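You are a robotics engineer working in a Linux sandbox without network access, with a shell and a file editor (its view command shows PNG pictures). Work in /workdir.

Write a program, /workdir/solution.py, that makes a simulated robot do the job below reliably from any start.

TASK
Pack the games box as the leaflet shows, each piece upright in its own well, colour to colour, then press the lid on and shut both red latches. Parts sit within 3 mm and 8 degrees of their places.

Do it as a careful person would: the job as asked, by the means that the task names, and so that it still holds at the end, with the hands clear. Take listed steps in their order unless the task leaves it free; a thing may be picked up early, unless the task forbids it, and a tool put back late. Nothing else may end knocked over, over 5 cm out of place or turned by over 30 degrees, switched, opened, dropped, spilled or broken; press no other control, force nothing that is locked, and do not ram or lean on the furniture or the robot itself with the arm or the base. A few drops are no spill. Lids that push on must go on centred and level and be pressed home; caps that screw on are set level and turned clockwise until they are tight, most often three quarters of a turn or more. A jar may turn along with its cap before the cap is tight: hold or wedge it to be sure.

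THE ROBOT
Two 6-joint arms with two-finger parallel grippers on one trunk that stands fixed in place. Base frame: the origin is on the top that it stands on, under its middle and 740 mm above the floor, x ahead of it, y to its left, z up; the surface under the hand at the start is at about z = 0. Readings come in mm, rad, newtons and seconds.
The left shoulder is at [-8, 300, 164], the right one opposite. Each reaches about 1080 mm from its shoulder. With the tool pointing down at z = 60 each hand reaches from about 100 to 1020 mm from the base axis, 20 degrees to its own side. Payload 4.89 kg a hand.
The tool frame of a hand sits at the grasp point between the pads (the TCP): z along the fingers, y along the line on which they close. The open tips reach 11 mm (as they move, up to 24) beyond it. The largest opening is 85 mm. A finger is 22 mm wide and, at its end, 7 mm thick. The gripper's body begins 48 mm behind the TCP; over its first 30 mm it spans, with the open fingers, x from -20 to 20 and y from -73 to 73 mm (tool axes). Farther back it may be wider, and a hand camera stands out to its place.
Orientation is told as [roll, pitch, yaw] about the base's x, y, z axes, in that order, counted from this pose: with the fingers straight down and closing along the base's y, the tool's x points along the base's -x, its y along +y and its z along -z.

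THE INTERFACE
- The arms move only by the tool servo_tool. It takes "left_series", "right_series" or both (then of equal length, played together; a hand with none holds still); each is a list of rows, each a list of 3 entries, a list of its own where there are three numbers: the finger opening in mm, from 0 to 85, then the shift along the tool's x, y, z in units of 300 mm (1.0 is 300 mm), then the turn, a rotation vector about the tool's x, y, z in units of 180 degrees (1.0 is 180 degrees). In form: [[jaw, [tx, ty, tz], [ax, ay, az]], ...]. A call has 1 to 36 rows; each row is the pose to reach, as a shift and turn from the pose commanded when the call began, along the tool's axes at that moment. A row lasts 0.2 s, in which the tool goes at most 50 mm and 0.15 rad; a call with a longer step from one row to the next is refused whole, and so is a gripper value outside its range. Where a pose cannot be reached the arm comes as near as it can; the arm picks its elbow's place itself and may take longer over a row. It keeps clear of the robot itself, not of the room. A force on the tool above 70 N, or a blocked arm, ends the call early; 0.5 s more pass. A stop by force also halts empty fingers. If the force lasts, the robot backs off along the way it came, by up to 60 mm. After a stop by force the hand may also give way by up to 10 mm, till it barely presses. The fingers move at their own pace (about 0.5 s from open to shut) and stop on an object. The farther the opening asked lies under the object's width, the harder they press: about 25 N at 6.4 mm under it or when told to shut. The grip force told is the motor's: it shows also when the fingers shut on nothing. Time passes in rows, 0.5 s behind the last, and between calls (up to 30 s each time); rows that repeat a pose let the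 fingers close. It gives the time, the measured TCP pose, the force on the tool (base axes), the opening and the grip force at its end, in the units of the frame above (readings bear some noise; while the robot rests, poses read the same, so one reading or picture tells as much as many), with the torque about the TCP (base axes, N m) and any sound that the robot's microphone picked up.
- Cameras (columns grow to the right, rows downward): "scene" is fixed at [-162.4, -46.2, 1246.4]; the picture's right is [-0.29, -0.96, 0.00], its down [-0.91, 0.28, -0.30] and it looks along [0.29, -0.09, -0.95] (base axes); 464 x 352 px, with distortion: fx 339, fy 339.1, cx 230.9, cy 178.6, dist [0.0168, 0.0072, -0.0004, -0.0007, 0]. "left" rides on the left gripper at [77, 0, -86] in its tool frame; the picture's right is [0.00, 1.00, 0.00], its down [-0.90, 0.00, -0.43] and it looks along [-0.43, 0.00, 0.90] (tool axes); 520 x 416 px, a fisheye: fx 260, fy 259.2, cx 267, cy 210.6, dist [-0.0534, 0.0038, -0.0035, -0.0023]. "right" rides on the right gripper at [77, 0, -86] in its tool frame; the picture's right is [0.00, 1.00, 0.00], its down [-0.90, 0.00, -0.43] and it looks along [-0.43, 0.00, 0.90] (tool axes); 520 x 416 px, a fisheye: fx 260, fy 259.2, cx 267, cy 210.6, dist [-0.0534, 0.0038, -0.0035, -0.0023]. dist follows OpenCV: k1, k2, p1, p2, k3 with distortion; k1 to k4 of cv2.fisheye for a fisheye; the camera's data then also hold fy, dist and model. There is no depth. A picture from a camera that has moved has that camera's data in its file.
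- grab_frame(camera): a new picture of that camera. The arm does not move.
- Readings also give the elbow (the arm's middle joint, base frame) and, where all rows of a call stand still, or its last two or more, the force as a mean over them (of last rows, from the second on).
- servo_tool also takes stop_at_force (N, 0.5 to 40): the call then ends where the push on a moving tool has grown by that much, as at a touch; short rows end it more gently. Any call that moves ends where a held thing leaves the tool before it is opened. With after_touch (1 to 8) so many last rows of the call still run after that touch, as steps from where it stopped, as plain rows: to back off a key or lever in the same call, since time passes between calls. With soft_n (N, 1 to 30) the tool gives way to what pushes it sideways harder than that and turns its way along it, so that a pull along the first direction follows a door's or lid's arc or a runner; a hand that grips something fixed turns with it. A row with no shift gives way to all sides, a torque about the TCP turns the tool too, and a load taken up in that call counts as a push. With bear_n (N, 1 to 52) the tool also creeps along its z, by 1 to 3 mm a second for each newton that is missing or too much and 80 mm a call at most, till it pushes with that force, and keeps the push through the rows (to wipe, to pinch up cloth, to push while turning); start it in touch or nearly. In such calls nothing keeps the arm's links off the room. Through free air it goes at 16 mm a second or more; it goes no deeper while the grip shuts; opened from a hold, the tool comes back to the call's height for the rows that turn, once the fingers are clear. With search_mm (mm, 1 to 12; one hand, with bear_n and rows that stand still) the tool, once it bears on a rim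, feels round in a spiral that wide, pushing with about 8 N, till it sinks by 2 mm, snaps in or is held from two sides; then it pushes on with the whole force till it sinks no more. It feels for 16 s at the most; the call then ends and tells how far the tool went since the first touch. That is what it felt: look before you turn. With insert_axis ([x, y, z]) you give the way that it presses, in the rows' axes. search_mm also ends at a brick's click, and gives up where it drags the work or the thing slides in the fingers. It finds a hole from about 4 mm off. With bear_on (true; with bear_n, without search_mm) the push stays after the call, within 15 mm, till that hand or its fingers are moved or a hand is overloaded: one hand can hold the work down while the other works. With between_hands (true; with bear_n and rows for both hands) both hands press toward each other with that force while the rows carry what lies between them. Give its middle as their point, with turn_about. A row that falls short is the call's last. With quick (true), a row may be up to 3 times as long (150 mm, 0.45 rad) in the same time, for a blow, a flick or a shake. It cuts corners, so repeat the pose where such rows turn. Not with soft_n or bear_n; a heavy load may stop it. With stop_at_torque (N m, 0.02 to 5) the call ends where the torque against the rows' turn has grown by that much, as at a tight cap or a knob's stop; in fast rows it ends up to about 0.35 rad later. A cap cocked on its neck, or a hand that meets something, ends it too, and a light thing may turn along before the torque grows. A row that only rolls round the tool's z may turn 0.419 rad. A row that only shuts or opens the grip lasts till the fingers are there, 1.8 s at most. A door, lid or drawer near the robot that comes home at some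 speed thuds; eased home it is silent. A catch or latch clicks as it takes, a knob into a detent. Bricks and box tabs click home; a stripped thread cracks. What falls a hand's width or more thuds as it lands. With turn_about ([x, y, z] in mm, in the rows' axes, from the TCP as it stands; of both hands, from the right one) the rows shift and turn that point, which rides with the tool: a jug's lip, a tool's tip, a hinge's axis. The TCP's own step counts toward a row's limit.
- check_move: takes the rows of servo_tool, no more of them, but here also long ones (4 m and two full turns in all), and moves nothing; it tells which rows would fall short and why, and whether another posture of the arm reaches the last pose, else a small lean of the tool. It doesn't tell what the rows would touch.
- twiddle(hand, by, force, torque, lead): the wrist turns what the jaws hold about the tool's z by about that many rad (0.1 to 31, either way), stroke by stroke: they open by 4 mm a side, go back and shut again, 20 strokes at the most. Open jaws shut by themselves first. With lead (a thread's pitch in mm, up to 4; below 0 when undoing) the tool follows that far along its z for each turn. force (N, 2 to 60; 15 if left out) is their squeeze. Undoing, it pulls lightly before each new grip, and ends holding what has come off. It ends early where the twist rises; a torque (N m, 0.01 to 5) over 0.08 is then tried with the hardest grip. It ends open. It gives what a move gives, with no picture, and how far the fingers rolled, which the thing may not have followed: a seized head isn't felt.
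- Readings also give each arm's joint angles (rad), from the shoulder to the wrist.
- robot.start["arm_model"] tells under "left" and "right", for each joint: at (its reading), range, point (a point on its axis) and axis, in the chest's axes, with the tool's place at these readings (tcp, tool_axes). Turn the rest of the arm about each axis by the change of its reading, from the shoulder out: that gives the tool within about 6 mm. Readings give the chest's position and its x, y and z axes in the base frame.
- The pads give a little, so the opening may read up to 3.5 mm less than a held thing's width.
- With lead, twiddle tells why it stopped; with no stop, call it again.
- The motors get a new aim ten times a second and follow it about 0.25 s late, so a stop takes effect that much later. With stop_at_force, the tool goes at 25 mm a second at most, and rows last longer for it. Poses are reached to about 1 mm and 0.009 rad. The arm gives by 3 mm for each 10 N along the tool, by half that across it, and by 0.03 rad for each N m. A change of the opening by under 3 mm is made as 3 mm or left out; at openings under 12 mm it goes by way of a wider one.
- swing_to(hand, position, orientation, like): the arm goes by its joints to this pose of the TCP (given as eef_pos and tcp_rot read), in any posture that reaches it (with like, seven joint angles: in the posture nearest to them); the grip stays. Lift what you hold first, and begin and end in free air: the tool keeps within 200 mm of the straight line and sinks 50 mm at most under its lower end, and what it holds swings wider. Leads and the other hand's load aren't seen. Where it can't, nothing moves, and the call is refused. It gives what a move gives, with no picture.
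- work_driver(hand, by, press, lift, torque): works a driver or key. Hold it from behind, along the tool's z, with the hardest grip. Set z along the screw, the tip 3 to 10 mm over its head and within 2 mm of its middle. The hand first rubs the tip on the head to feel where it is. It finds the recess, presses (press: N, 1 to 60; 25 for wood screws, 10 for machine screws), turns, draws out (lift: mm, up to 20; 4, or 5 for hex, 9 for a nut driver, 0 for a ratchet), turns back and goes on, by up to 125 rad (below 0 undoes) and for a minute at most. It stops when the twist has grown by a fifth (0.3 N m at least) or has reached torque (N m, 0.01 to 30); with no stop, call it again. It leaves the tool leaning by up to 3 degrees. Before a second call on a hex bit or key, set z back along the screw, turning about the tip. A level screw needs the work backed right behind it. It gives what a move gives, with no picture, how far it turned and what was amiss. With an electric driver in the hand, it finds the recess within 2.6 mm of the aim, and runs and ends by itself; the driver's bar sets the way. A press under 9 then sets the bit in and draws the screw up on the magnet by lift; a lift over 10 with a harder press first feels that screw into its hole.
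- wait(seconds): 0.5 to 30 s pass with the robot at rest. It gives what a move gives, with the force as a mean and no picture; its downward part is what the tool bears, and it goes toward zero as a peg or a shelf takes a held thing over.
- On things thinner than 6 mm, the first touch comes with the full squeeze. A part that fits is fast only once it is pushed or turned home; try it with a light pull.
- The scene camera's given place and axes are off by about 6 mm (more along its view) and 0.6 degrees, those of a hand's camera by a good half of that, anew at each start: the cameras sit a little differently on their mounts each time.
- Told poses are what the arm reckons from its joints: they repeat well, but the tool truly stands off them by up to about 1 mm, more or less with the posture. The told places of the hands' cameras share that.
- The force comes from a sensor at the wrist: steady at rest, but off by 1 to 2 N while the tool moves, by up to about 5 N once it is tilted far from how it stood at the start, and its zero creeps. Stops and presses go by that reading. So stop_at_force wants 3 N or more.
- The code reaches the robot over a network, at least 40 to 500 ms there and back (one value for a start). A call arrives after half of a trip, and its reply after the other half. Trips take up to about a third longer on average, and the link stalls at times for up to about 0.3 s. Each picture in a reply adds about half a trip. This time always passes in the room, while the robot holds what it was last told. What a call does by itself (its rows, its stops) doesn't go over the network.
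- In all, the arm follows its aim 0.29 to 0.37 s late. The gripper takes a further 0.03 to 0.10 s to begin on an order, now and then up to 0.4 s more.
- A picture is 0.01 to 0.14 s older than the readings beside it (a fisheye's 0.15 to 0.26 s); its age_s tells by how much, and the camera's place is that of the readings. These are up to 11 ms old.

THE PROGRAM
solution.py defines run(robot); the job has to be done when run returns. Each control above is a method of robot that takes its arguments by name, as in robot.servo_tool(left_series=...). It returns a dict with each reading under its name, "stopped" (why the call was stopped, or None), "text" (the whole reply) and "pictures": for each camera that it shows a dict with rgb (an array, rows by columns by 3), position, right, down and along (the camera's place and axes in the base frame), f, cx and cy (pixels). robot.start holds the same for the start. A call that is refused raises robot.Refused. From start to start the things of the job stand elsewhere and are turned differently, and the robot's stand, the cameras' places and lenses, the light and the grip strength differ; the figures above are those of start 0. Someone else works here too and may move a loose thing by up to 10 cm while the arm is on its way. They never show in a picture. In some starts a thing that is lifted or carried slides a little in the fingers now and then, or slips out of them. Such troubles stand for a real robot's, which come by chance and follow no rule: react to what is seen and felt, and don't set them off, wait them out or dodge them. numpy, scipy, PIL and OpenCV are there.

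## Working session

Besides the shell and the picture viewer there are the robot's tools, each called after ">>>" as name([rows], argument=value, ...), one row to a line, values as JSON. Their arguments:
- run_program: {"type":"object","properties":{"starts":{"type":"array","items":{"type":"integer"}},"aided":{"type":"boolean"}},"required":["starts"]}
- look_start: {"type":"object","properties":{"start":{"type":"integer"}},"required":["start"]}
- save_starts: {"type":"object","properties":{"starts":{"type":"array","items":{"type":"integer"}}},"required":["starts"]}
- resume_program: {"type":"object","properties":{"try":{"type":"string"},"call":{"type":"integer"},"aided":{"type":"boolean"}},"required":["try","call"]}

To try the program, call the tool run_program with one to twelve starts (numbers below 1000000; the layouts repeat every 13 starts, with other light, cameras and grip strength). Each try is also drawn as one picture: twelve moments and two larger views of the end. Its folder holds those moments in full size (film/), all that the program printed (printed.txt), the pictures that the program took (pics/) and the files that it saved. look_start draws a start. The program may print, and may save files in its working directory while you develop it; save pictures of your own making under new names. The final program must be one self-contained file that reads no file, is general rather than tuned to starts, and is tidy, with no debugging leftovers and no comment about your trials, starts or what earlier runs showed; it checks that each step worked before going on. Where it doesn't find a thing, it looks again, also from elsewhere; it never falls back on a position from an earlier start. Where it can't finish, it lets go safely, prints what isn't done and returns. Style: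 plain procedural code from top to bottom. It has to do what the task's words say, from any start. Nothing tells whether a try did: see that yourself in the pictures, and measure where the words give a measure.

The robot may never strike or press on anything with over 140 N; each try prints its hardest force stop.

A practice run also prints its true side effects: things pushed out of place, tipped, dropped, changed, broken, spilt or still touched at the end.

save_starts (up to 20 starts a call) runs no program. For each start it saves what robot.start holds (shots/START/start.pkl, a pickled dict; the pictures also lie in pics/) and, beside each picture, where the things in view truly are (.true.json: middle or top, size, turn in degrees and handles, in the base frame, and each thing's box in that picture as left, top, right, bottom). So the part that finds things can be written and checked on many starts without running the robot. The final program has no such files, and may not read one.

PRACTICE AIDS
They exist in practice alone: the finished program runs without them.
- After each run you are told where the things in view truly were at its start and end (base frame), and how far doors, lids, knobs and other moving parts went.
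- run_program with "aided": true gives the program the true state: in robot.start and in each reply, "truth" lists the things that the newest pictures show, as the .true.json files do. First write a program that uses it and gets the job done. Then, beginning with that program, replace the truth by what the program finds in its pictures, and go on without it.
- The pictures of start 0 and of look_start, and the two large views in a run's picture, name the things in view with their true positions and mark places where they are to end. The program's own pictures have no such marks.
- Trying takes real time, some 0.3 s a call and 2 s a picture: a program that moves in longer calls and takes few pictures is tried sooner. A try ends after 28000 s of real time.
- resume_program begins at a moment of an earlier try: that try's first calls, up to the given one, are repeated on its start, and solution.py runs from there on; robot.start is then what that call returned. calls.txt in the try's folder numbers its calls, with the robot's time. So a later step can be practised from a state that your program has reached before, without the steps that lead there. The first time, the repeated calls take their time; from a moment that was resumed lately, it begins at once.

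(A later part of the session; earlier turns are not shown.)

```bash
cd /workdir && ls && cat mk.sh && wc -l src/* dev.py && cat src/p1_head.py src/p2_things.py
```

```text
c1.py
c2.py
cam.py
core.py
dev.py
ds.py
e11.py
e12.py
e13.py
e14.py
e15.py
e16.py
e17.py
explib.py
hv.py
lay.py
m1.py
m2.py
m3.py
m4.npy
mk.sh
mounts.pkl
o1.txt
o2.txt
pics
runs
shots
shp.py
solution.py
src
start0
t1.py
t2.py
t3.py
t4.py
t5.py
t6.py
t7.py
t8.py
t9.py
things.pkl
up.py
v
vt.py
#!/bin/bash
cd /workdir; cat src/p[1-9]_*.py > core.py
if [ "$1" = final ]; then cp core.py solution.py; else cat core.py dev.py $1 > solution.py; fi
python -m pyflakes core.py 2>/dev/null; python -c "import solution"
  122 src/p1_head.py
  153 src/p2_things.py
  324 src/p3_see.py
  124 src/p4_plan.py
  100 src/p5_move.py
  218 src/p6_hold.py
  222 src/p7_job.py
   48 dev.py
 1311 total
"""Pack the games box: insert, eleven pieces, lid and both latches.

Lengths are in mm and angles in degrees, in the robot's base frame. A hand's pose is
[x, y, z, yaw, lean]: the fingers point down, turned by yaw about the vertical and leant about
the line on which they close. A thing's frame is (origin, axes).
"""
import cv2
import numpy as np
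from scipy.ndimage import gaussian_filter1d
from scipy.optimize import least_squares
from scipy.spatial.transform import Rotation

# ---------------------------------------------------------------- the robot

SIDE = {"left": 1, "right": -1}
OTHER = {"left": "right", "right": "left"}
BASE = {"left": np.array([60.0, 420.0]), "right": np.array([60.0, -420.0])}
SHOULDER_HEIGHT, ARM_OFFSET, WRIST_LINK, HAND_LENGTH = 164, 134, 100, 242
CAMERA_PLACE = np.array([77.0, 0.0, -86.0])
READY_HEADING, PARK_HEADING, PARK_RADIUS, PARK_HEIGHT = -10, 150, 420, 360
FAR_BOUND = 675
TABLE = np.array([[-90, -500], [FAR_BOUND, 540]])

# Hand places (x, y, yaw) that overlook the table, and nearer ones for a search.
SURVEY = {"left": [(160, -180, -90), (400, -120, 0), (390, 300, 0)],
          "right": [(160, 170, 90), (420, 60, 0), (460, -300, 0)]}
SURVEY_HEIGHT = 320
SEARCH_PLACES = [(120, -220), (330, -350), (520, -280), (350, -100), (150, -60), (150, 190), (380, 130), (380, 370)]
HOVER, RELEASE = 45, 8

# What is known at the moment: the last readings, the hand at work, the jaw orders, the
# corrections of the camera mounts, the frames of the things seen and what the hand carries.
state = {}


class Setback(Exception):
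    """A step did not work out; the caller looks again and has another go."""


# ---------------------------------------------------------------- geometry

def wrap(angle, period=360):
    return (angle + period / 2) % period - period / 2


def about_z(angle):
    return Rotation.from_euler("z", angle, degrees=True).as_matrix()


def flat_frame(x, y, z, yaw):
    return np.array([x, y, z], float), about_z(yaw)


def yaw_of(frame):
    return np.degrees(np.arctan2(frame[1][1, 0], frame[1][0, 0]))


def to_base(frame, points):
    return frame[0] + np.asarray(points, float) @ frame[1].T


def to_local(frame, points):
    return (np.asarray(points, float) - frame[0]) @ frame[1]


def compose(outer, inner):
    return to_base(outer, inner[0]), outer[1] @ inner[1]


def relative(outer, frame):
    return to_local(outer, frame[0]), outer[1].T @ frame[1]


def turned(frame, angle):
    """The frame turned on the spot about the vertical."""
    return frame[0], about_z(angle) @ frame[1]


def tool_axes(poses):
    angles = np.asarray(poses, float)[..., [4, 3]]
    return Rotation.from_euler("yz", angles, degrees=True).as_matrix() * [-1, 1, -1]


def tool_frame(pose):
    return np.array(pose[:3], float), tool_axes(pose)


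def pose_of(frame):
    place, axes = frame
    return np.array([*place, *np.degrees([np.arctan2(-axes[0, 1], axes[1, 1]), np.arctan2(axes[2, 0], -axes[2, 2])])])


def pose_for(goal, grip):
    """The pose of the hand that brings a thing, held in this frame of the tool, to the goal."""
    return pose_of(compose(goal, relative(grip, flat_frame(0, 0, 0, 0))))


def shifted(pose, x=0.0, y=0.0, z=0.0):
    return np.asarray(pose, float) + [x, y, z, 0, 0]


def solid(frame, middle, half, radius=0.0):
    """A prism in a frame; its plan is a rectangle with corners of that radius."""
    return to_base(frame, middle), frame[1], np.array(half, float), radius


def post(x, y, radius, bottom, top):
    return solid(flat_frame(x, y, 0, 0), [0, 0, (bottom + top) / 2],
                 [radius, radius, (top - bottom) / 2], radius)


def distance_to(solids, points):
    """Signed distance from each point to the nearest of the solids."""
    nearest = np.full(points.shape[:-1], 1e3)
    for middle, axes, half, radius in solids:
        q = np.abs((points - middle) @ axes) - half
        x, y, z = q[..., 0] + radius, q[..., 1] + radius, q[..., 2]
        plan = np.hypot(np.maximum(x, 0), np.maximum(y, 0)) + np.minimum(np.maximum(x, y), 0) - radius
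        gap = np.hypot(np.maximum(plan, 0), np.maximum(z, 0)) + np.minimum(np.maximum(plan, z), 0)
        nearest = np.minimum(nearest, gap)
    return nearest


# ---------------------------------------------------------------- the things

# Colours as two tints relative to the table top, with the least and the most brightness.
COLOURS = {
    "table": (0, 0, 0, 9), "wood": (0.06, 0.12, 0.25, 9), "brown": (0.23, 0.22, 0, 0.55),
    "white": (-0.05, -0.17, 0.45, 9), "pink": (0.025, -0.14, 0.5, 9), "red": (0.7, 0.35, 0.15, 9),
    "orange": (0.42, 0.6, 0.4, 9), "yellow": (0.15, 0.65, 0.3, 9), "lime": (-0.17, 0.91, 0.2, 9),
    "green": (-0.48, 0.04, 0.12, 9), "teal": (-0.54, -0.54, 0.2, 9), "blue": (-0.18, -0.78, 0.12, 9),
    "purple": (0.15, -0.63, 0.2, 9),
}
TINTS = np.array([[1, -1, 0], [1, 1, -2]]) / np.sqrt([[2], [6]])

# The pieces in the leaflet's order: kind, colour and the place of the well in the insert.
PIECES = {
    "first die": ("die", "white", (-82, 0)), "second die": ("die", "white", (82, 0)),
    "purple tub": ("tub", "purple", (45, 0)), "orange tub": ("tub", "orange", (-45, 0)),
    "blue pawn": ("pawn", "blue", (66, -47)), "green pawn": ("pawn", "green", (22, -47)),
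    "yellow pawn": ("pawn", "yellow", (-22, -47)), "red pawn": ("pawn", "red", (-66, -47)),
    "shaker": ("shaker", "brown", (66, 44)), "timer": ("timer", "teal", (-70, 45)),
    "cards": ("cards", "blue", (-4, 45)),
}
# Half length, half width, height and corner radius; the origin is the middle of the foot.
SIZES = {
    "die": (11, 11, 22, 2), "tub": (13.5, 13.5, 34, 13.5), "pawn": (10, 10, 41, 10),
    "shaker": (17, 17, 40, 17), "timer": (12, 12, 42, 12), "cards": (31, 8, 42, 1),
    "insert": (104.5, 70, 14, 22), "box": (130, 92, 58, 40), "lid": (134, 96, 19, 42),
    "ball": (60, 60, 72, 60),
}
WELLS = {"die": (11.7, 11.7, 0), "tub": (13.6, 13.6, 13.6), "pawn": (10.5, 10.5, 10.5),
         "shaker": (17.7, 17.7, 17.7), "timer": (12.7, 12.7, 12.7), "cards": (31.8, 8.8, 0)}
RINGS = {"tub": 18, "pawn": 14.9}
SYMMETRY = {"die": 90, "cards": 180, "insert": 180, "lid": 180}
# How a thing is held: its width there, the opening beforehand, and the height of the finger tips.
GRIPS = {"die": (22, 38, 12.5), "tub": (27, 42, 16), "pawn": (14, 34, 15), "shaker": (34, 50, 18),
         "timer": (24, 40, 18), "cards": (16, 32, 18), "insert": (12, 30, 18), "lid": (27, 38, 10.2)}
BOX_FLOOR, WELL_DEPTH, LID_SEAT, HINGE_X, HINGE_Z, LATCH_HALF_WIDTH = 4, 10, 45.5, 137, 38, 43.4
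# The way of the finger tip's edge round a hinge while it shuts the latch: mm outward and upward.
LATCH_PATH = [(37, -32), (30.6, -32), (29.9, -26.4), (28.3, -20), (26.5, -14), (26, -8.3), (24.7, -2.8), (22.7, 2.4),
              (20, 7), (17, 11), (13.2, 14.3), (10, 16.4), (6, 18), (3, 18.7), (0.5, 19), (-2, 19)]
LEAFLET_HALF_WIDTH, LEAFLET_LENGTH, LEAFLET_SLOPE = 210, 297, 63


def kind_of(name):
    return PIECES[name][0] if name in PIECES else name


def rounded(half_x, half_y, radius, *heights):
    """Points round a rectangle with rounded corners, at each of the heights."""
    angles = np.radians(np.concatenate([np.linspace(0, 90, 10) + 90 * k for k in range(4)]))
    corners = np.repeat([[1, 1], [-1, 1], [-1, -1], [1, -1]], 10, axis=0)
    plan = corners * [half_x - radius, half_y - radius] + radius * np.c_[np.cos(angles), np.sin(angles)]
    return np.vstack([np.c_[plan, np.full(len(plan), z)] for z in heights])


def disc(radius, *heights):
    return rounded(radius, radius, radius, *heights)


def sphere(radius, height):
    return np.vstack([disc(radius * np.cos(a), height + radius * np.sin(a)) for a in np.linspace(-1.4, 1.4, 11)])


def latch_frame(box, end, angle):
    """The frame of a latch that stands open by the angle: on its hinge, x outward when shut."""
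    hinge = compose(box, flat_frame(end * HINGE_X, 0, HINGE_Z, 90 - 90 * end))
    return compose(hinge, (np.zeros(3), Rotation.from_euler("y", angle, degrees=True).as_matrix()))


def parts_of(name):
    """The look of a thing, as convex parts: (points, colour, colour around it)."""
    kind = kind_of(name)
    if name in PIECES:
        shapes = {"die": [rounded(10.9, 10.9, 2, 1, 21.2)], "cards": [rounded(30.7, 7.8, 0, 1, 41.8)],
                  "tub": [disc(13.25, 27, 34), disc(13.3, 12.4, 24)], "shaker": [disc(16.9, 0.8, 40)],
                  "timer": [disc(11.3, 35, 42), disc(11.8, 2.5, 5)],
                  "pawn": [disc(9.6, 1, 12), disc(5.5, 12, 30), sphere(7, 33.8)]}
        return [(points, PIECES[name][1], "table") for points in shapes[kind]]
    if kind == "insert":
        parts = [(rounded(104.5, 70, 22, 0, 14), "wood", None)]
        for piece, (shape, colour, (x, y)) in PIECES.items():
            if shape in RINGS:
                parts.append((disc(RINGS[shape], 14) + [x, y, 0], colour, "wood"))
            if piece not in state["packed"]:
                parts.append((rounded(*WELLS[shape], 14) + [x, y, 0], "shade", "wood"))
        return parts
    latch = np.array([[x, s * LATCH_HALF_WIDTH, z] for x, z in ((1.5, -2.5), (2.8, 25.8), (-14.6, 26.6)) for s in (-1, 1)])
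    if kind == "latch":
        return [(latch, "red", "pink")]
    if kind == "box":
        latches = [(to_base(latch_frame(flat_frame(0, 0, 0, 0), end, 118), latch), "red", "table") for end in (-1, 1)]
        return [(rounded(128.8, 90.9, 40, 45, 58), "white", "table"), *latches]
    if kind == "lid":
        return [(rounded(133.7, 95.7, 42.5, 8, 19), "pink", "table"), (rounded(58, 13.3, 0, 15.5, 18.5), "red", "pink")]
    if kind == "leaflet":
        rise = np.array([np.cos(np.radians(LEAFLET_SLOPE)), 0, np.sin(np.radians(LEAFLET_SLOPE))])
        return [(np.array([up * rise + [0, s * LEAFLET_HALF_WIDTH, 0] for up in (0, 60) for s in (-1, 1)]), "white", "table")]
    return [(sphere(33, 38), "lime", "table")]


def balls_of(name):
    """Balls [x, y, z, radius] in a thing's frame that line its sides."""
    half_x, half_y, height, corner = SIZES[kind_of(name)]
    radius = min(half_x, half_y, height / 2)
    levels = np.linspace(radius, height - radius, int(np.ceil(height / radius)) - 1)
    ring = rounded(half_x - radius, half_y - radius, max(corner - radius, 0), 0)
    ring = np.vstack([ring, ring[:1]])
    along = np.append(0, np.cumsum(np.linalg.norm(np.diff(ring, axis=0), axis=1)))
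    stations = np.linspace(0, along[-1], int(along[-1] / max(radius, 14)) + 1, endpoint=False)
    plan = np.c_[np.interp(stations, along, ring[:, 0]), np.interp(stations, along, ring[:, 1])]
    return np.array([[x, y, z, radius + (corner < radius) * 2] for x, y in plan for z in levels])


def solids_of(name, frame):
    """What the hand has to keep clear of."""
    if name == "leaflet":
        sheet = compose(frame, (np.zeros(3), Rotation.from_euler("y", 90 - LEAFLET_SLOPE, degrees=True).as_matrix()))
        return [solid(sheet, [60, 0, LEAFLET_LENGTH / 2], [60, LEAFLET_HALF_WIDTH, LEAFLET_LENGTH / 2])]
    half_x, half_y, height, corner = SIZES[kind_of(name)]
    if name == "box":
        return [part for s in (-1, 1) for part in (
            solid(frame, [0, s * (half_y - 5), height - 9], [half_x, 5, 9]),
            solid(frame, [s * (half_x - 5), 0, height - 9], [5, half_y, 9]),
            solid(frame, [0, s * (half_y - 9), 20], [half_x - 8, 4, 20]),
            solid(frame, [s * (half_x - 10), 0, 20], [5, half_y - 8, 20]),
            solid(frame, [s * (HINGE_X + 12), 0, HINGE_Z - 5], [19, LATCH_HALF_WIDTH, 9]))]
    if name == "insert":
        return [solid(frame, [0, 0, 2], [half_x, half_y, 2], corner), solid(frame, [0, 0, 26], [15, 6, 12])]
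    return [solid(frame, [0, 0, height / 2], [half_x, half_y, height / 2], corner)]


def well_frame(name):
    return compose(frame_of("insert"), flat_frame(*PIECES[name][2], SIZES["insert"][2] - WELL_DEPTH, 0))


def frame_of(name):
    """Where a thing is now, as far as is known."""
    if name == state["held"]:
        return compose(measured_frame(state["hand"]), state["grip"])
    return well_frame(name) if name in state["packed"] else state["things"][name]


def obstacles(*without):
    return [part for name in state["things"] if name != state["held"] and name not in without
            for part in solids_of(name, frame_of(name))]


def moved_balls(frame, balls):
    return np.c_[to_base(frame, balls[:, :3]), balls[:, 3]]


def carried_balls():
    return state["held"] and moved_balls(state["grip"], balls_of(state["held"]))
```

```bash
cd /workdir && cat src/p3_see.py
```

```text
# ---------------------------------------------------------------- pictures

def look(robot, hand):
    """A picture from a hand at rest. Its camera's place also tells the bias of the hand's readings."""
    state["reading"] = robot.wait(seconds=0.5)
    picture = robot.grab_frame(camera=hand)["pictures"][hand]
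    place, axes = measured_frame(hand)
    state["pictures"][hand] += 1
    state["bias"][hand] += (picture["position"] - place - axes @ CAMERA_PLACE) / state["pictures"][hand]
    return dict(picture, hand=hand, rgb=picture["rgb"].astype(np.float32),
                axes=np.array([picture["right"], picture["down"], picture["along"]]),
                balls=moved_balls(measured_frame(hand), hand_balls(measured_width(hand))))


def pixels(view, points, mount=None):
    """Where points show in a hand camera's fisheye picture."""
    mount = state["mount"][view["hand"]] if mount is None else mount
    q = ((points - view["position"]) @ view["axes"].T - mount[:3]) @ Rotation.from_rotvec(mount[3:]).as_matrix()
    off = np.hypot(q[..., 0], q[..., 1]) + 1e-9
    angle = np.minimum(np.arctan2(off, q[..., 2]), 1.3)
    bent = angle * np.polyval([*view["dist"][3::-1], 1], angle ** 2) / off
    return np.stack([view["f"] * bent * q[..., 0] + view["cx"], view["fy"] * bent * q[..., 1] + view["cy"]], -1)


def eye_of(view):
    return view["position"] + state["mount"][view["hand"]][:3] @ view["axes"]


def flattened(view, points, level):
    """Where the lines of sight to the points meet the level plane at that height."""
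    eye = eye_of(view)
    return eye[:2] + (points[..., :2] - eye[:2]) * (eye[2] - level) / np.maximum(eye[2] - points[..., 2:], 5)


def in_picture(view, places, margin=0):
    rows, columns = view["rgb"].shape[:2]
    u, v = places[..., 0], places[..., 1]
    return ((np.minimum(u, columns - 1 - u) > margin) & (np.minimum(v, rows - 1 - v) > margin)
            & (np.hypot(u - view["cx"], v - view["cy"]) < view["f"] - margin))


def colours_at(view, places):
    """Colours at these places of the picture; the table top gives 1, 1, 1."""
    places = places.astype(np.float32)
    colours = cv2.remap(view["rgb"], places[..., 0], places[..., 1], cv2.INTER_CUBIC)
    return colours * in_picture(view, places)[..., None] / state["table"][view["hand"]]


def table_colour(views):
    """The colour of the table top in one camera's wide views."""
    ground = np.mgrid[0:450:6, -350:350:6, 0:1].reshape(3, -1).T.astype(float)
    samples = []
    for view in views:
        u, v = pixels(view, ground[unhidden(view, ground)]).astype(int).T
        samples.append(view["rgb"][v, u] + 1)
    samples = np.vstack(samples)
    brightness = samples.mean(1, keepdims=True)
    return np.median(samples / brightness, axis=0) * np.median(brightness)


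def unhidden(view, points, but=None):
    """Which points lie in the picture and not behind the hand or a piece."""
    eye = eye_of(view)
    pieces = [moved_balls(frame_of(name), balls_of(name)) for name in PIECES if name in state["things"] and name != but]
    balls = np.vstack([view["balls"], *pieces])
    rays = points - eye
    lengths = np.linalg.norm(rays, axis=1, keepdims=True)
    ahead = (rays / lengths) @ (balls[:, :3] - eye).T
    aside = np.sqrt(np.maximum(((balls[:, :3] - eye) ** 2).sum(1) - ahead ** 2, 0))
    behind = (aside < balls[:, 3] + 0.008 * ahead) & (ahead > 0) & (ahead < lengths + 0.5 * balls[:, 3])
    return ~behind.any(1) & in_picture(view, pixels(view, points), 5)


def likeness(colours, colour):
    """From 0 to 1, how well each of the colours fits a named one."""
    *tint, darkest, brightest = COLOURS[colour]
    brightness = colours.mean(-1)
    strength = np.hypot(*tint)
    origin = np.array([-0.03, -0.08]) if strength > 0.3 else np.zeros(2)
    seen, wanted = colours @ TINTS.T / (brightness[..., None] + 0.08) - origin, tint - origin
    along = seen @ wanted / (wanted @ wanted)
    across = np.abs(seen @ [wanted[1], -wanted[0]]) / np.linalg.norm(wanted)
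    fits = [(along - 0.3) / 0.3, 2 - across / (0.03 + 0.05 * min(strength / 0.5, 1)), (2.6 - along) / 0.6,
            (brightness - darkest) / 0.1, (brightest - brightness) / 0.1]
    return np.clip(np.min(fits, axis=0), 0, 1).astype(np.float32)


def overhead(view, middle, level, cells, cell):
    """The picture redrawn as a square map of the level plane at that height."""
    offsets = np.arange(-cells, cells + 1) * cell
    grid = np.stack(np.broadcast_arrays(middle[0] + offsets, middle[1] + offsets[:, None], level), -1)
    return cv2.GaussianBlur(colours_at(view, pixels(view, grid)), (0, 0), 0.7)


def match(view, name, frames, reach, cell):
    """Slide a thing's coloured shape over the picture, from each of the frames by up to reach.

    A shape scores for its colour inside it and loses for that colour just outside it.
    Returns the best score and its frame.
    """
    parts = [part for part in parts_of(name) if part[1] in COLOURS]
    level = to_base(frames[0], parts[-1][0].mean(0))[2]
    middle = frames[0][0][:2]
    shapes = [[flattened(view, to_base(frame, part[0]), level) - middle for part in parts] for frame in frames]
    band = max(int(round(5 / cell)), 2)
    half = int(min(max(np.abs(flat).max() for shape in shapes for flat in shape), 300) / cell) + band + 1
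    slack = int(reach / cell)
    colours = overhead(view, middle, level, half + slack, cell)
    maps = {colour: likeness(colours, colour) for _, colour, _ in parts}
    numbers = {colour: number for number, colour in enumerate(maps, 1)}
    best = (-1, frames[0])
    for frame, shape in zip(frames, shapes):
        canvas = np.zeros((2 * half + 1, 2 * half + 1), np.uint8)
        for flat, (_, colour, _) in zip(shape, parts):
            corners = cv2.convexHull(np.round((flat / cell + half) * 16).astype(np.int32))
            cv2.fillConvexPoly(canvas, corners, numbers[colour], shift=4)
        total = 1
        for colour, number in numbers.items():
            inside = (canvas == number).astype(np.float32)
            around = cv2.dilate(inside, np.ones((2 * band + 1, 2 * band + 1))) - inside
            kernel = inside / max(inside.sum(), 1) - around / max(around.sum(), 1)
            total = total * np.maximum(cv2.matchTemplate(maps[colour], kernel, cv2.TM_CCORR), 0.02) ** (1 / len(maps))
        _, score, _, place = cv2.minMaxLoc(total)
        if score > best[0]:
            best = (score, (frame[0] + np.append((np.array(place) - slack) * cell, 0), frame[1]))
    return best


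def outline(view, name, frame):
    """Points on a thing's visible outlines: in its frame, their normals in the picture, and contrasts."""
    parts = [part for part in parts_of(name) if part[2]]
    spacing = 2.5 * eye_of(view)[2] / view["f"]
    hulls, found = [], []
    for points, _, _ in parts:
        flat = flattened(view, to_base(frame, points), 0)
        order = cv2.convexHull(flat.astype(np.float32), returnPoints=False)[:, 0]
        order = np.append(order, order[0])
        hulls.append((points[order], flat[order]))
    for k, ((corners, flat), (_, colour, around)) in enumerate(zip(hulls, parts)):
        along = np.append(0, np.cumsum(np.linalg.norm(np.diff(flat, axis=0), axis=1) + 1e-6))
        stations = np.arange(spacing / 2, along[-1], spacing)
        points, before, after = (np.stack([np.interp(stations + step, along, c) for c in corners.T], 1)
                                 for step in (0, -0.3 * spacing, 0.3 * spacing))
        keep = np.ones(len(points), bool)
        seen = flattened(view, to_base(frame, points), 0)
        for j, (_, other) in enumerate(hulls):
            if j != k and around == "table":
                keep &= [cv2.pointPolygonTest(other.astype(np.float32), tuple(p), True) < -spacing / 2 for p in seen]
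        tangents = pixels(view, to_base(frame, after)) - pixels(view, to_base(frame, before))
        normals = tangents[:, ::-1] * [-1, 1] / (np.linalg.norm(tangents, axis=1, keepdims=True) + 1e-9)
        if colour in ("shade", "brown"):
            contrast = -np.ones(3)
        else:
            step = np.subtract(COLOURS[colour][:2], COLOURS[around][:2])
            contrast = step @ TINTS / np.linalg.norm(step) / min(np.linalg.norm(step), 0.4)
        found.append(np.hstack([points, normals, np.tile(contrast, (len(points), 1))])[keep])
    found = np.vstack(found)
    found = found[unhidden(view, to_base(frame, found[:, :3]), name)]
    return found[:, :3], found[:, 3:5], found[:, 5:]


def find_edges(view, name, frame, reach):
    """Look across a thing's outlines for their edges: points, normals, places found, weights."""
    points, normals, contrasts = outline(view, name, frame)
    if not len(points):
        return points, normals, normals, np.zeros(0)
    starts = pixels(view, to_base(frame, points))
    steps = np.arange(-reach - 1, reach + 1.01, 0.25)
    colours = colours_at(view, starts[:, None] + steps[:, None] * normals[:, None])
    signal = (colours * contrasts[:, None]).sum(2) / (colours.mean(2).max(1, keepdims=True) + 0.08)
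    fall = -4 * gaussian_filter1d(signal, 3, axis=1, order=1, mode="nearest")
    peak = (fall * np.exp(-0.3 * (steps / reach) ** 2))[:, 4:-4].argmax(1) + 4
    before, top, after = (fall[np.arange(len(peak)), peak + k] for k in (-1, 0, 1))
    offsets = steps[peak] + 0.25 * np.clip((after - before) / np.maximum(4 * top - 2 * before - 2 * after, 1e-6), -1, 1)
    weights = np.clip((top - 0.06) / 0.14, 0, 1) * (top >= 0.98 * np.maximum(before, after))
    return points, normals, starts + offsets[:, None] * normals, weights


def edge_misses(view, frame, edges, mount=None):
    points, normals, places, _ = edges
    return ((pixels(view, to_base(frame, points), mount) - places) * normals).sum(1)


def nudged(frame, change, axes=np.eye(3)):
    """A frame shifted along, and turned in degrees about, these axes."""
    return frame[0] + axes @ change[:3], Rotation.from_rotvec(axes @ change[3:], degrees=True).as_matrix() @ frame[1]


def fit(view, name, frame, leeway=(20, 20, 0, 0, 0, 20), axes=np.eye(3), reaches=(5, 3, 2)):
    """Pull a thing's outlines onto the picture's edges, moving it within the leeway.

    Returns the frame, the share of the outlines that lies on edges, and the edges.
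    """
    leeway, change = np.array(leeway, float), np.zeros(6)
    for reach in reaches:
        edges = find_edges(view, name, nudged(frame, change * leeway, axes), reach)
        if edges[3].sum() < 5:
            return frame, 0.0, edges
        change = least_squares(
            lambda c: np.append(edges[3] * edge_misses(view, nudged(frame, c * leeway, axes), edges), 0.5 * c),
            change, loss="cauchy", f_scale=reach / 4, max_nfev=12).x
    frame = nudged(frame, change * leeway, axes)
    return frame, np.mean((np.abs(edge_misses(view, frame, edges)) < 0.8) & (edges[3] > 0.2)), edges


def mount_from(views, frame):
    """The camera's offset on its mount that makes several views of the insert agree.

    Returns the offset, the insert's frame, and the share of the edges that then fit.
    """
    edges = []
    for view in views:
        turns = [nudged(frame, np.array([0, 0, 0, 0, 0, turn])) for turn in range(-6, 7, 2)]
        edges.append(fit(view, "insert", match(view, "insert", turns, 30, 2)[1], (20, 20, 8, 2, 2, 20))[2])

    def insert_at(c):
        return nudged(frame, np.array([c[6], c[7], 0, 0, 0, c[8]]))

    def misses(c):
        return np.concatenate([e[3] * edge_misses(view, insert_at(c), e, c[:6]) for view, e in zip(views, edges)])

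    c = np.zeros(9)
    for scale in (5, 0.4):
        c = least_squares(lambda c: np.r_[misses(c), c[:3] / 10, c[3:6] * 60], c, loss="cauchy", f_scale=scale, x_scale="jac").x
    good = (np.abs(misses(c)) < 0.6) & (np.concatenate([e[3] for e in edges]) > 0.2)
    return c[:6], insert_at(c), min(part.mean() for part in np.split(good, np.cumsum([len(e[3]) for e in edges])[:-1]))


# ---------------------------------------------------------------- finding things

def in_sight(view, points, solids):
    """Which points lie over the table, in the picture, and behind none of the solids."""
    rays = points[:, None] + np.linspace(-0.02, 0.7, 50)[:, None] * (eye_of(view) - points)[:, None]
    over_table = np.all((points[:, :2] > TABLE[0]) & (points[:, :2] < TABLE[1]), axis=1)
    return over_table & in_picture(view, pixels(view, points), 5) & (distance_to(solids, rays).min(1) > 0)


def shows_pips(view, frame):
    """Dark spots on top tell a die from a glint."""
    top = np.stack(np.broadcast_arrays(*np.meshgrid(np.arange(-10, 11), np.arange(-10, 11)), 22), -1)
    light = cv2.GaussianBlur(colours_at(view, pixels(view, to_base(frame, top))).mean(2), (0, 0), 1)
    return (light / (cv2.morphologyEx(light, cv2.MORPH_CLOSE, np.ones((9, 9))) + 0.01))[3:-3, 3:-3].min() < 0.88


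def sightings(view, name):
    """The places where a piece may stand in this view: (score, frame)."""
    kind, colour, _ = PIECES[name]
    eye = eye_of(view)
    cell = eye[2] / 200
    alike = likeness(overhead(view, eye, 20, 270, cell), colour)
    spots = cv2.GaussianBlur(alike, (0, 0), 5 / cell) - cv2.GaussianBlur(alike, (0, 0), 18 / cell)
    rows, columns = np.nonzero((spots > 0.15) & (spots == cv2.dilate(spots, np.ones((int(30 / cell),) * 2))))
    places = np.c_[eye[:2] + (np.c_[columns, rows] - 270) * cell, np.full(len(rows), 20.0)]
    places = places[np.argsort(-spots[rows, columns])]
    found = []
    for x, y, _ in places[in_sight(view, places, obstacles(name) + robot_feet())][:6]:
        turns = range(0, SYMMETRY[kind], 10) if kind in SYMMETRY else [0]
        score, frame = match(view, name, [flat_frame(x, y, 0, turn) for turn in turns], 20, cell * 0.7)
        if score > 0.25:
            frame, support, _ = fit(view, name, frame, (20, 20, 0, 0, 0, 20 * (kind in SYMMETRY)), reaches=(3, 2))
            if kind != "die" or shows_pips(view, frame):
                found.append((score * support, frame))
    return found


def gap_between(a, b):
    return np.linalg.norm(a[0][:2] - b[0][:2])


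def find_piece(name, views, within=np.inf):
    """Note the place on which the views agree best. Tells whether there is one."""
    found = [sighting for view in views for sighting in sightings(view, name)]
    if name in state["things"]:
        found = [(score - 0.001 * gap_between(frame, frame_of(name)), frame) for score, frame in found
                 if gap_between(frame, frame_of(name)) < within]
    votes = [score + sum(s for s, other in found if gap_between(frame, other) < 18) for score, frame in found]
    if not found or max(votes) < 0.6:
        return False
    state["things"][name] = found[np.argmax(votes)][1]
    return True


def find_large(name, views):
    """Note the frame of the insert, box, lid, leaflet or ball. Tells whether a view shows it."""
    turns = {"insert": range(0, 360, 6), "leaflet": range(-24, 25, 4), "ball": [0]}.get(name, range(0, 180, 6))
    level = frame_of(name)[0][2] if name in state["things"] else 0
    best = (0.1 if name == "insert" else 0.2, None)
    for view in views:
        eye = eye_of(view)
        score, frame = match(view, name, [flat_frame(eye[0], eye[1], level, turn) for turn in turns], 0.8 * eye[2], 4)
        if score > best[0] and np.all((frame[0][:2] > TABLE[0]) & (frame[0][:2] < TABLE[1])):
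            score, frame = match(view, name, [turned(frame, turn) for turn in (-4, -2, 0, 2, 4)], 24, 2)
            frame, support, _ = fit(view, name, frame, reaches=(6, 3, 2))
            if score * support ** 0.5 > best[0]:
                best = (score * support ** 0.5, frame)
    if best[1] is not None:
        state["things"][name] = best[1]
    return best[1] is not None


def find(name, views):
    return find_piece(name, views) if name in PIECES else find_large(name, views)


def seen_again(view, name):
    """Correct a thing's frame by a close view, also if it was moved. Tells whether it shows."""
    if name in PIECES:
        return find_piece(name, [view], within=150)
    for searched in (False, True):
        if searched and not find_large(name, [view]):
            return False
        frame, support, edges = fit(view, name, frame_of(name))
        if support > 0.6 and len(edges[0]) > 80:
            state["things"][name] = frame
            return True
    return False


def label_end(view):
    """-1 or 1: the end of the empty box that bears the pale green label."""
    patch = np.stack(np.broadcast_arrays(*np.meshgrid(np.arange(60, 81), np.arange(-14, 15)), 2), -1)
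    ends = [colours_at(view, pixels(view, to_base(frame_of("box"), patch * [end, 1, 1]))).mean((0, 1)) for end in (-1, 1)]
    return -1 if ends[0][0] / ends[0][1] < ends[1][0] / ends[1][1] else 1
```

```bash
cd /workdir && cat src/p4_plan.py src/p5_move.py
```

```text
# ---------------------------------------------------------------- clearance and routes

def tip_reach(opening):
    """How far the finger tips stand beyond the grasp point."""
    return np.sqrt(57.15 ** 2 - (opening / 2 - 5.4) ** 2) - 32.5


def hand_balls(opening):
    """Balls [x, y, z, radius] in the tool frame that cover fingers, body and camera."""
    tip, inner = tip_reach(opening), opening / 2
    balls = [[0, 0, -105, 42], [0, 0, -145, 42], [0, 0, -190, 42], [55, 0, -120, 25]]
    for s in (-1, 1):
        balls += [[x, s * (inner + 4), tip - back, 4] for x in (-7, 7) for back in (4, 12, 20, 28)]
        balls += [[x, s * (inner + out), tip - back, radius] for x in (-6, 6)
                  for out, back, radius in ((7, 35, 7), (13, 46, 11), (22, 52, 9))]
        balls += [[0, s * 18, -70, 22], [0, s * 50, -68, 16], [0, s * 50, -88, 19], [82, s * 10, -102, 22]]
    return np.array(balls, float)


def arm_directions(hand, wrists):
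    """Heading of the arm's plane for these wrist places, and the unit vectors out and inward."""
    offset = wrists[..., :2] - BASE[hand]
    swing = np.arcsin(np.minimum(ARM_OFFSET / np.linalg.norm(offset, axis=-1), 1))
    heading = np.arctan2(offset[..., 1], offset[..., 0]) + SIDE[hand] * swing
    c, s, zero = np.cos(heading), np.sin(heading), np.zeros_like(heading)
    return np.degrees(heading), np.stack([c, s, zero], -1), SIDE[hand] * np.stack([s, -c, zero], -1)


def robot_feet():
    """The arms' bases and the camera mast between them."""
    bracket = solid(flat_frame(0, 0, 0, 0), [-12, 0, 80], [68, 22, 36], 10)
    return [*(post(*base, 76, 0, 100) for base in BASE.values()), post(0, 0, 46, 0, 45), post(-10, 0, 28, 0, 500), bracket]


def fixed_solids(hand):
    """The robot's fixed parts, the other arm where it is parked, and what lies beyond the table."""
    other = OTHER[hand]
    outward = about_z(SIDE[other] * PARK_HEADING)
    shoulder = BASE[other] - SIDE[other] * ARM_OFFSET * outward[:2, 1]
    elbow = BASE[other] - 75 * outward[:2, 0]
    return [*robot_feet(), post(*BASE[other], 76, 0, 235), post(*shoulder, 75, 100, 680),
            post(*(shoulder + elbow - BASE[other]), 65, 300, 680), post(*elbow, 80, 480, 680),
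            solid(flat_frame(FAR_BOUND, 0, 0, 0), [100, 0, 500], [100, 1500, 600])]


def clearance(hand, poses, opening, solids, load=None):
    """For each pose, the mm to spare towards the solids, the robot and the ends of its reach."""
    poses = np.atleast_2d(poses)
    axes = tool_axes(poses)
    wrists = poses[:, :3] - HAND_LENGTH * axes[:, :, 2]
    _, out, inward = arm_directions(hand, wrists)
    link = SIDE[hand] * np.cross(inward, axes[:, :, 2])
    link /= np.linalg.norm(link, axis=1, keepdims=True)
    joint = wrists - WRIST_LINK * link
    shoulder = np.append(BASE[hand], SHOULDER_HEIGHT)
    span = np.linalg.norm(joint - ARM_OFFSET * inward - shoulder, axis=1)
    roll = np.degrees(np.arccos(np.clip(-(axes[:, :, 0] * link).sum(1), -1, 1)))
    reach = np.min([815 - span, span - 152, np.linalg.norm(wrists[:, :2] - BASE[hand], axis=1) - 188,
                    5 * (172 - roll)], axis=0)

    balls = hand_balls(opening) if load is None else np.vstack([hand_balls(opening), load])
    points = poses[:, None, :3] + np.einsum("nij,kj->nki", axes, balls[:, :3])
    solids = solids + fixed_solids(hand)
    room = (distance_to(solids, points) - balls[:, 3]).min(1)
    arm = np.stack([wrists, joint, joint - 50 * link, joint - 125 * inward, joint - 175 * inward], 1)
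    arm_room = distance_to(solids, arm).min(1) - 52

    away = points - shoulder
    ahead, across = (away * out[:, None]).sum(2), (away * inward[:, None]).sum(2)
    own = np.hypot(np.hypot(ahead, np.minimum(away[..., 2], 0)), np.maximum(np.abs(across - 70) - 85, 0))
    own_room = (own - 62 - balls[:, 3]).min(1)
    return np.min([reach, room, arm_room, own_room], axis=0)


def unwound(hand, pose):
    """The same pose, with the yaw that the wrist reaches without passing its stop."""
    pose = np.array(pose, float)
    heading = arm_directions(hand, pose[:3] - HAND_LENGTH * tool_axes(pose)[:, 2])[0]
    pose[3] = heading + wrap(pose[3] - heading)
    return pose


def in_steps(corners, step, turn=7.5):
    """Poses along the straight lines through the corners, in steps no longer than given."""
    poses = []
    for a, b in zip(corners[:-1], corners[1:]):
        count = int(np.ceil(max(np.linalg.norm((b - a)[:3]) / step, np.linalg.norm((b - a)[3:]) / turn, 1)))
        poses += [a + (b - a) * k / count for k in range(1, count + 1)]
    return np.array(poses)


def routes(hand, start, goal, heights):
    """Ways up, across and down again: straight, or round the arm's base at various distances."""
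    ends = np.array([start[:2], goal[:2]]) - BASE[hand]
    radii, angles = np.hypot(*ends.T), np.arctan2(ends[:, 1], ends[:, 0])
    count = int(np.ceil(max(np.hypot(np.ptp(radii), radii.max() * np.ptp(angles)) / 36,
                            np.linalg.norm((goal - start)[3:]) / 7.4, 1)))
    t = np.linspace(0, 1, count + 1)
    for height in sorted({max(height, start[2], goal[2]) for height in heights}):
        for bulge in (None, 0, 40, -60, 90, -150):
            across = start + t[:, None] * (goal - start)
            across[:, 2] = height
            if bulge is not None:
                radius = np.interp(t, [0, 1], radii) + bulge * np.sin(np.pi * t)
                angle = np.interp(t, [0, 1], angles)
                across[:, :2] = BASE[hand] + radius[:, None] * np.c_[np.cos(angle), np.sin(angle)]
            rise = [start, across[0]] if height > start[2] + 8 else [start]
            sink = [across[-1], goal] if height > goal[2] + 8 else [goal]
            yield in_steps([*rise, *across[:-1], across[-1] if len(sink) > 1 else goal, *sink], 44)


def best_route(hand, start, goal, opening, solids, load=None, heights=(115, 150, 210, 290, PARK_HEIGHT)):
    """The first route that is as clear as can be asked for, else the clearest; and its room."""
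    start, goal = unwound(hand, start), unwound(hand, goal)
    wanted = min(18, clearance(hand, [start, goal], opening, solids, load).min() - 1)
    best = (None, -np.inf)
    for route in routes(hand, start, goal, heights):
        room = clearance(hand, in_steps([start, *route], 20), opening, solids, load).min() - wanted
        if room >= 0:
            return route, room + wanted
        if room + wanted > best[1]:
            best = (route, room + wanted)
    return best

# ---------------------------------------------------------------- moving

def measured_frame(hand):
    reading = state["reading"]
    axes = Rotation.from_euler("xyz", reading[hand + "_tcp_rot"]).as_matrix() * [-1, 1, -1]
    return reading[hand + "_eef_pos"] + state["bias"][hand], axes


def measured_pose(hand):
    return unwound(hand, pose_of(measured_frame(hand)))


def measured_width(hand):
    return state["reading"][hand + "_width"]


def measured_force(hand):
    return np.array(state["reading"][hand + "_wrist_force"], float)


def rows_for(hand, poses):
    place, axes = measured_frame(hand)
    shifts = (poses[:, :3] - place) @ axes / 300
    turns = Rotation.from_matrix(axes.T @ tool_axes(poses)).as_rotvec() / np.pi
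    return [[state["jaw"][hand], shift.tolist(), turn.tolist()] for shift, turn in zip(shifts, turns)]


def play(robot, hand, poses, **options):
    """Run through the poses, one a row. Returns why the robot stopped early, or None."""
    poses = np.atleast_2d(poses)
    while len(poses):
        turned = np.abs(poses[:36, 3:] - poses[0, 3:]).sum(1) > 165
        count = np.argmax(turned) if turned.any() else 36
        state["reading"] = robot.servo_tool(**{hand + "_series": rows_for(hand, poses[:count])}, **options)
        if state["reading"]["stopped"]:
            return state["reading"]["stopped"]
        poses = poses[count:]
    return None


def slide(robot, hand, goal, step=30, **options):
    """Go straight to a pose nearby."""
    start = measured_pose(hand)
    goal = np.array(goal, float)
    goal[3] = start[3] + wrap(goal[3] - start[3])
    return play(robot, hand, in_steps([start, goal], step), **options)


def settle(robot, hand, goal, tolerance=0.35, tries=4):
    """Creep up on a pose: the joints stick a little, so one move seldom lands exactly."""
    for _ in range(tries):
        miss = measured_pose(hand) - goal
        if np.hypot(miss[0], miss[1]) < tolerance and abs(miss[2]) < 1 and abs(wrap(miss[3])) < 0.6:
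            return
        slide(robot, hand, goal)


def set_jaw(robot, hand, opening):
    state["jaw"][hand] = float(opening)
    still = [state["jaw"][hand], [0, 0, 0], [0, 0, 0]]
    state["reading"] = robot.servo_tool(**{hand + "_series": [still, still]})


def travel(robot, hand, goal, opening=None, **route_options):
    """Go to a pose by a clear route, with what the hand carries."""
    if opening is not None:
        state["jaw"][hand] = float(opening)
    width = max(state["jaw"][hand], measured_width(hand))
    start, solids, load = measured_pose(hand), obstacles(), carried_balls()
    route, room = best_route(hand, start, goal, width, solids, load, **route_options)
    if room < min(clearance(hand, start, width, solids, load)[0], 0) - 6:
        raise Setback("no clear route")
    stopped = play(robot, hand, np.vstack([route, route[-1]]))
    if stopped or np.linalg.norm(measured_pose(hand)[:3] - goal[:3]) > 6:
        raise Setback(f"the {hand} hand did not arrive: {stopped}")


def sweep_pose(hand, heading):
    """The drawn-in pose of an arm that points this far to its own side."""
    place = about_z(SIDE[hand] * heading) @ [PARK_RADIUS, -SIDE[hand] * ARM_OFFSET, 0]
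    return np.array([*(place[:2] + BASE[hand]), PARK_HEIGHT, SIDE[hand] * heading, 0])


def use_hand(robot, hand):
    """Only one arm is over the table at a time; the other waits behind its base."""
    if state["hand"] == hand:
        return
    other = OTHER[hand]
    heading = max(SIDE[other] * arm_directions(other, measured_pose(other)[:3])[0], READY_HEADING)
    travel(robot, other, sweep_pose(other, heading))
    sweeps = {other: (heading, PARK_HEADING)}
    if state["hand"] is not None:
        sweeps[hand] = (PARK_HEADING, READY_HEADING)
    series = {name + "_series": rows_for(name, np.array([sweep_pose(name, h) for h in np.linspace(*ends, 28)]))
              for name, ends in sweeps.items()}
    state["reading"] = robot.servo_tool(**series)
    state["hand"] = hand
    if state["reading"]["stopped"]:
        raise Setback("the arms could not change places")
```

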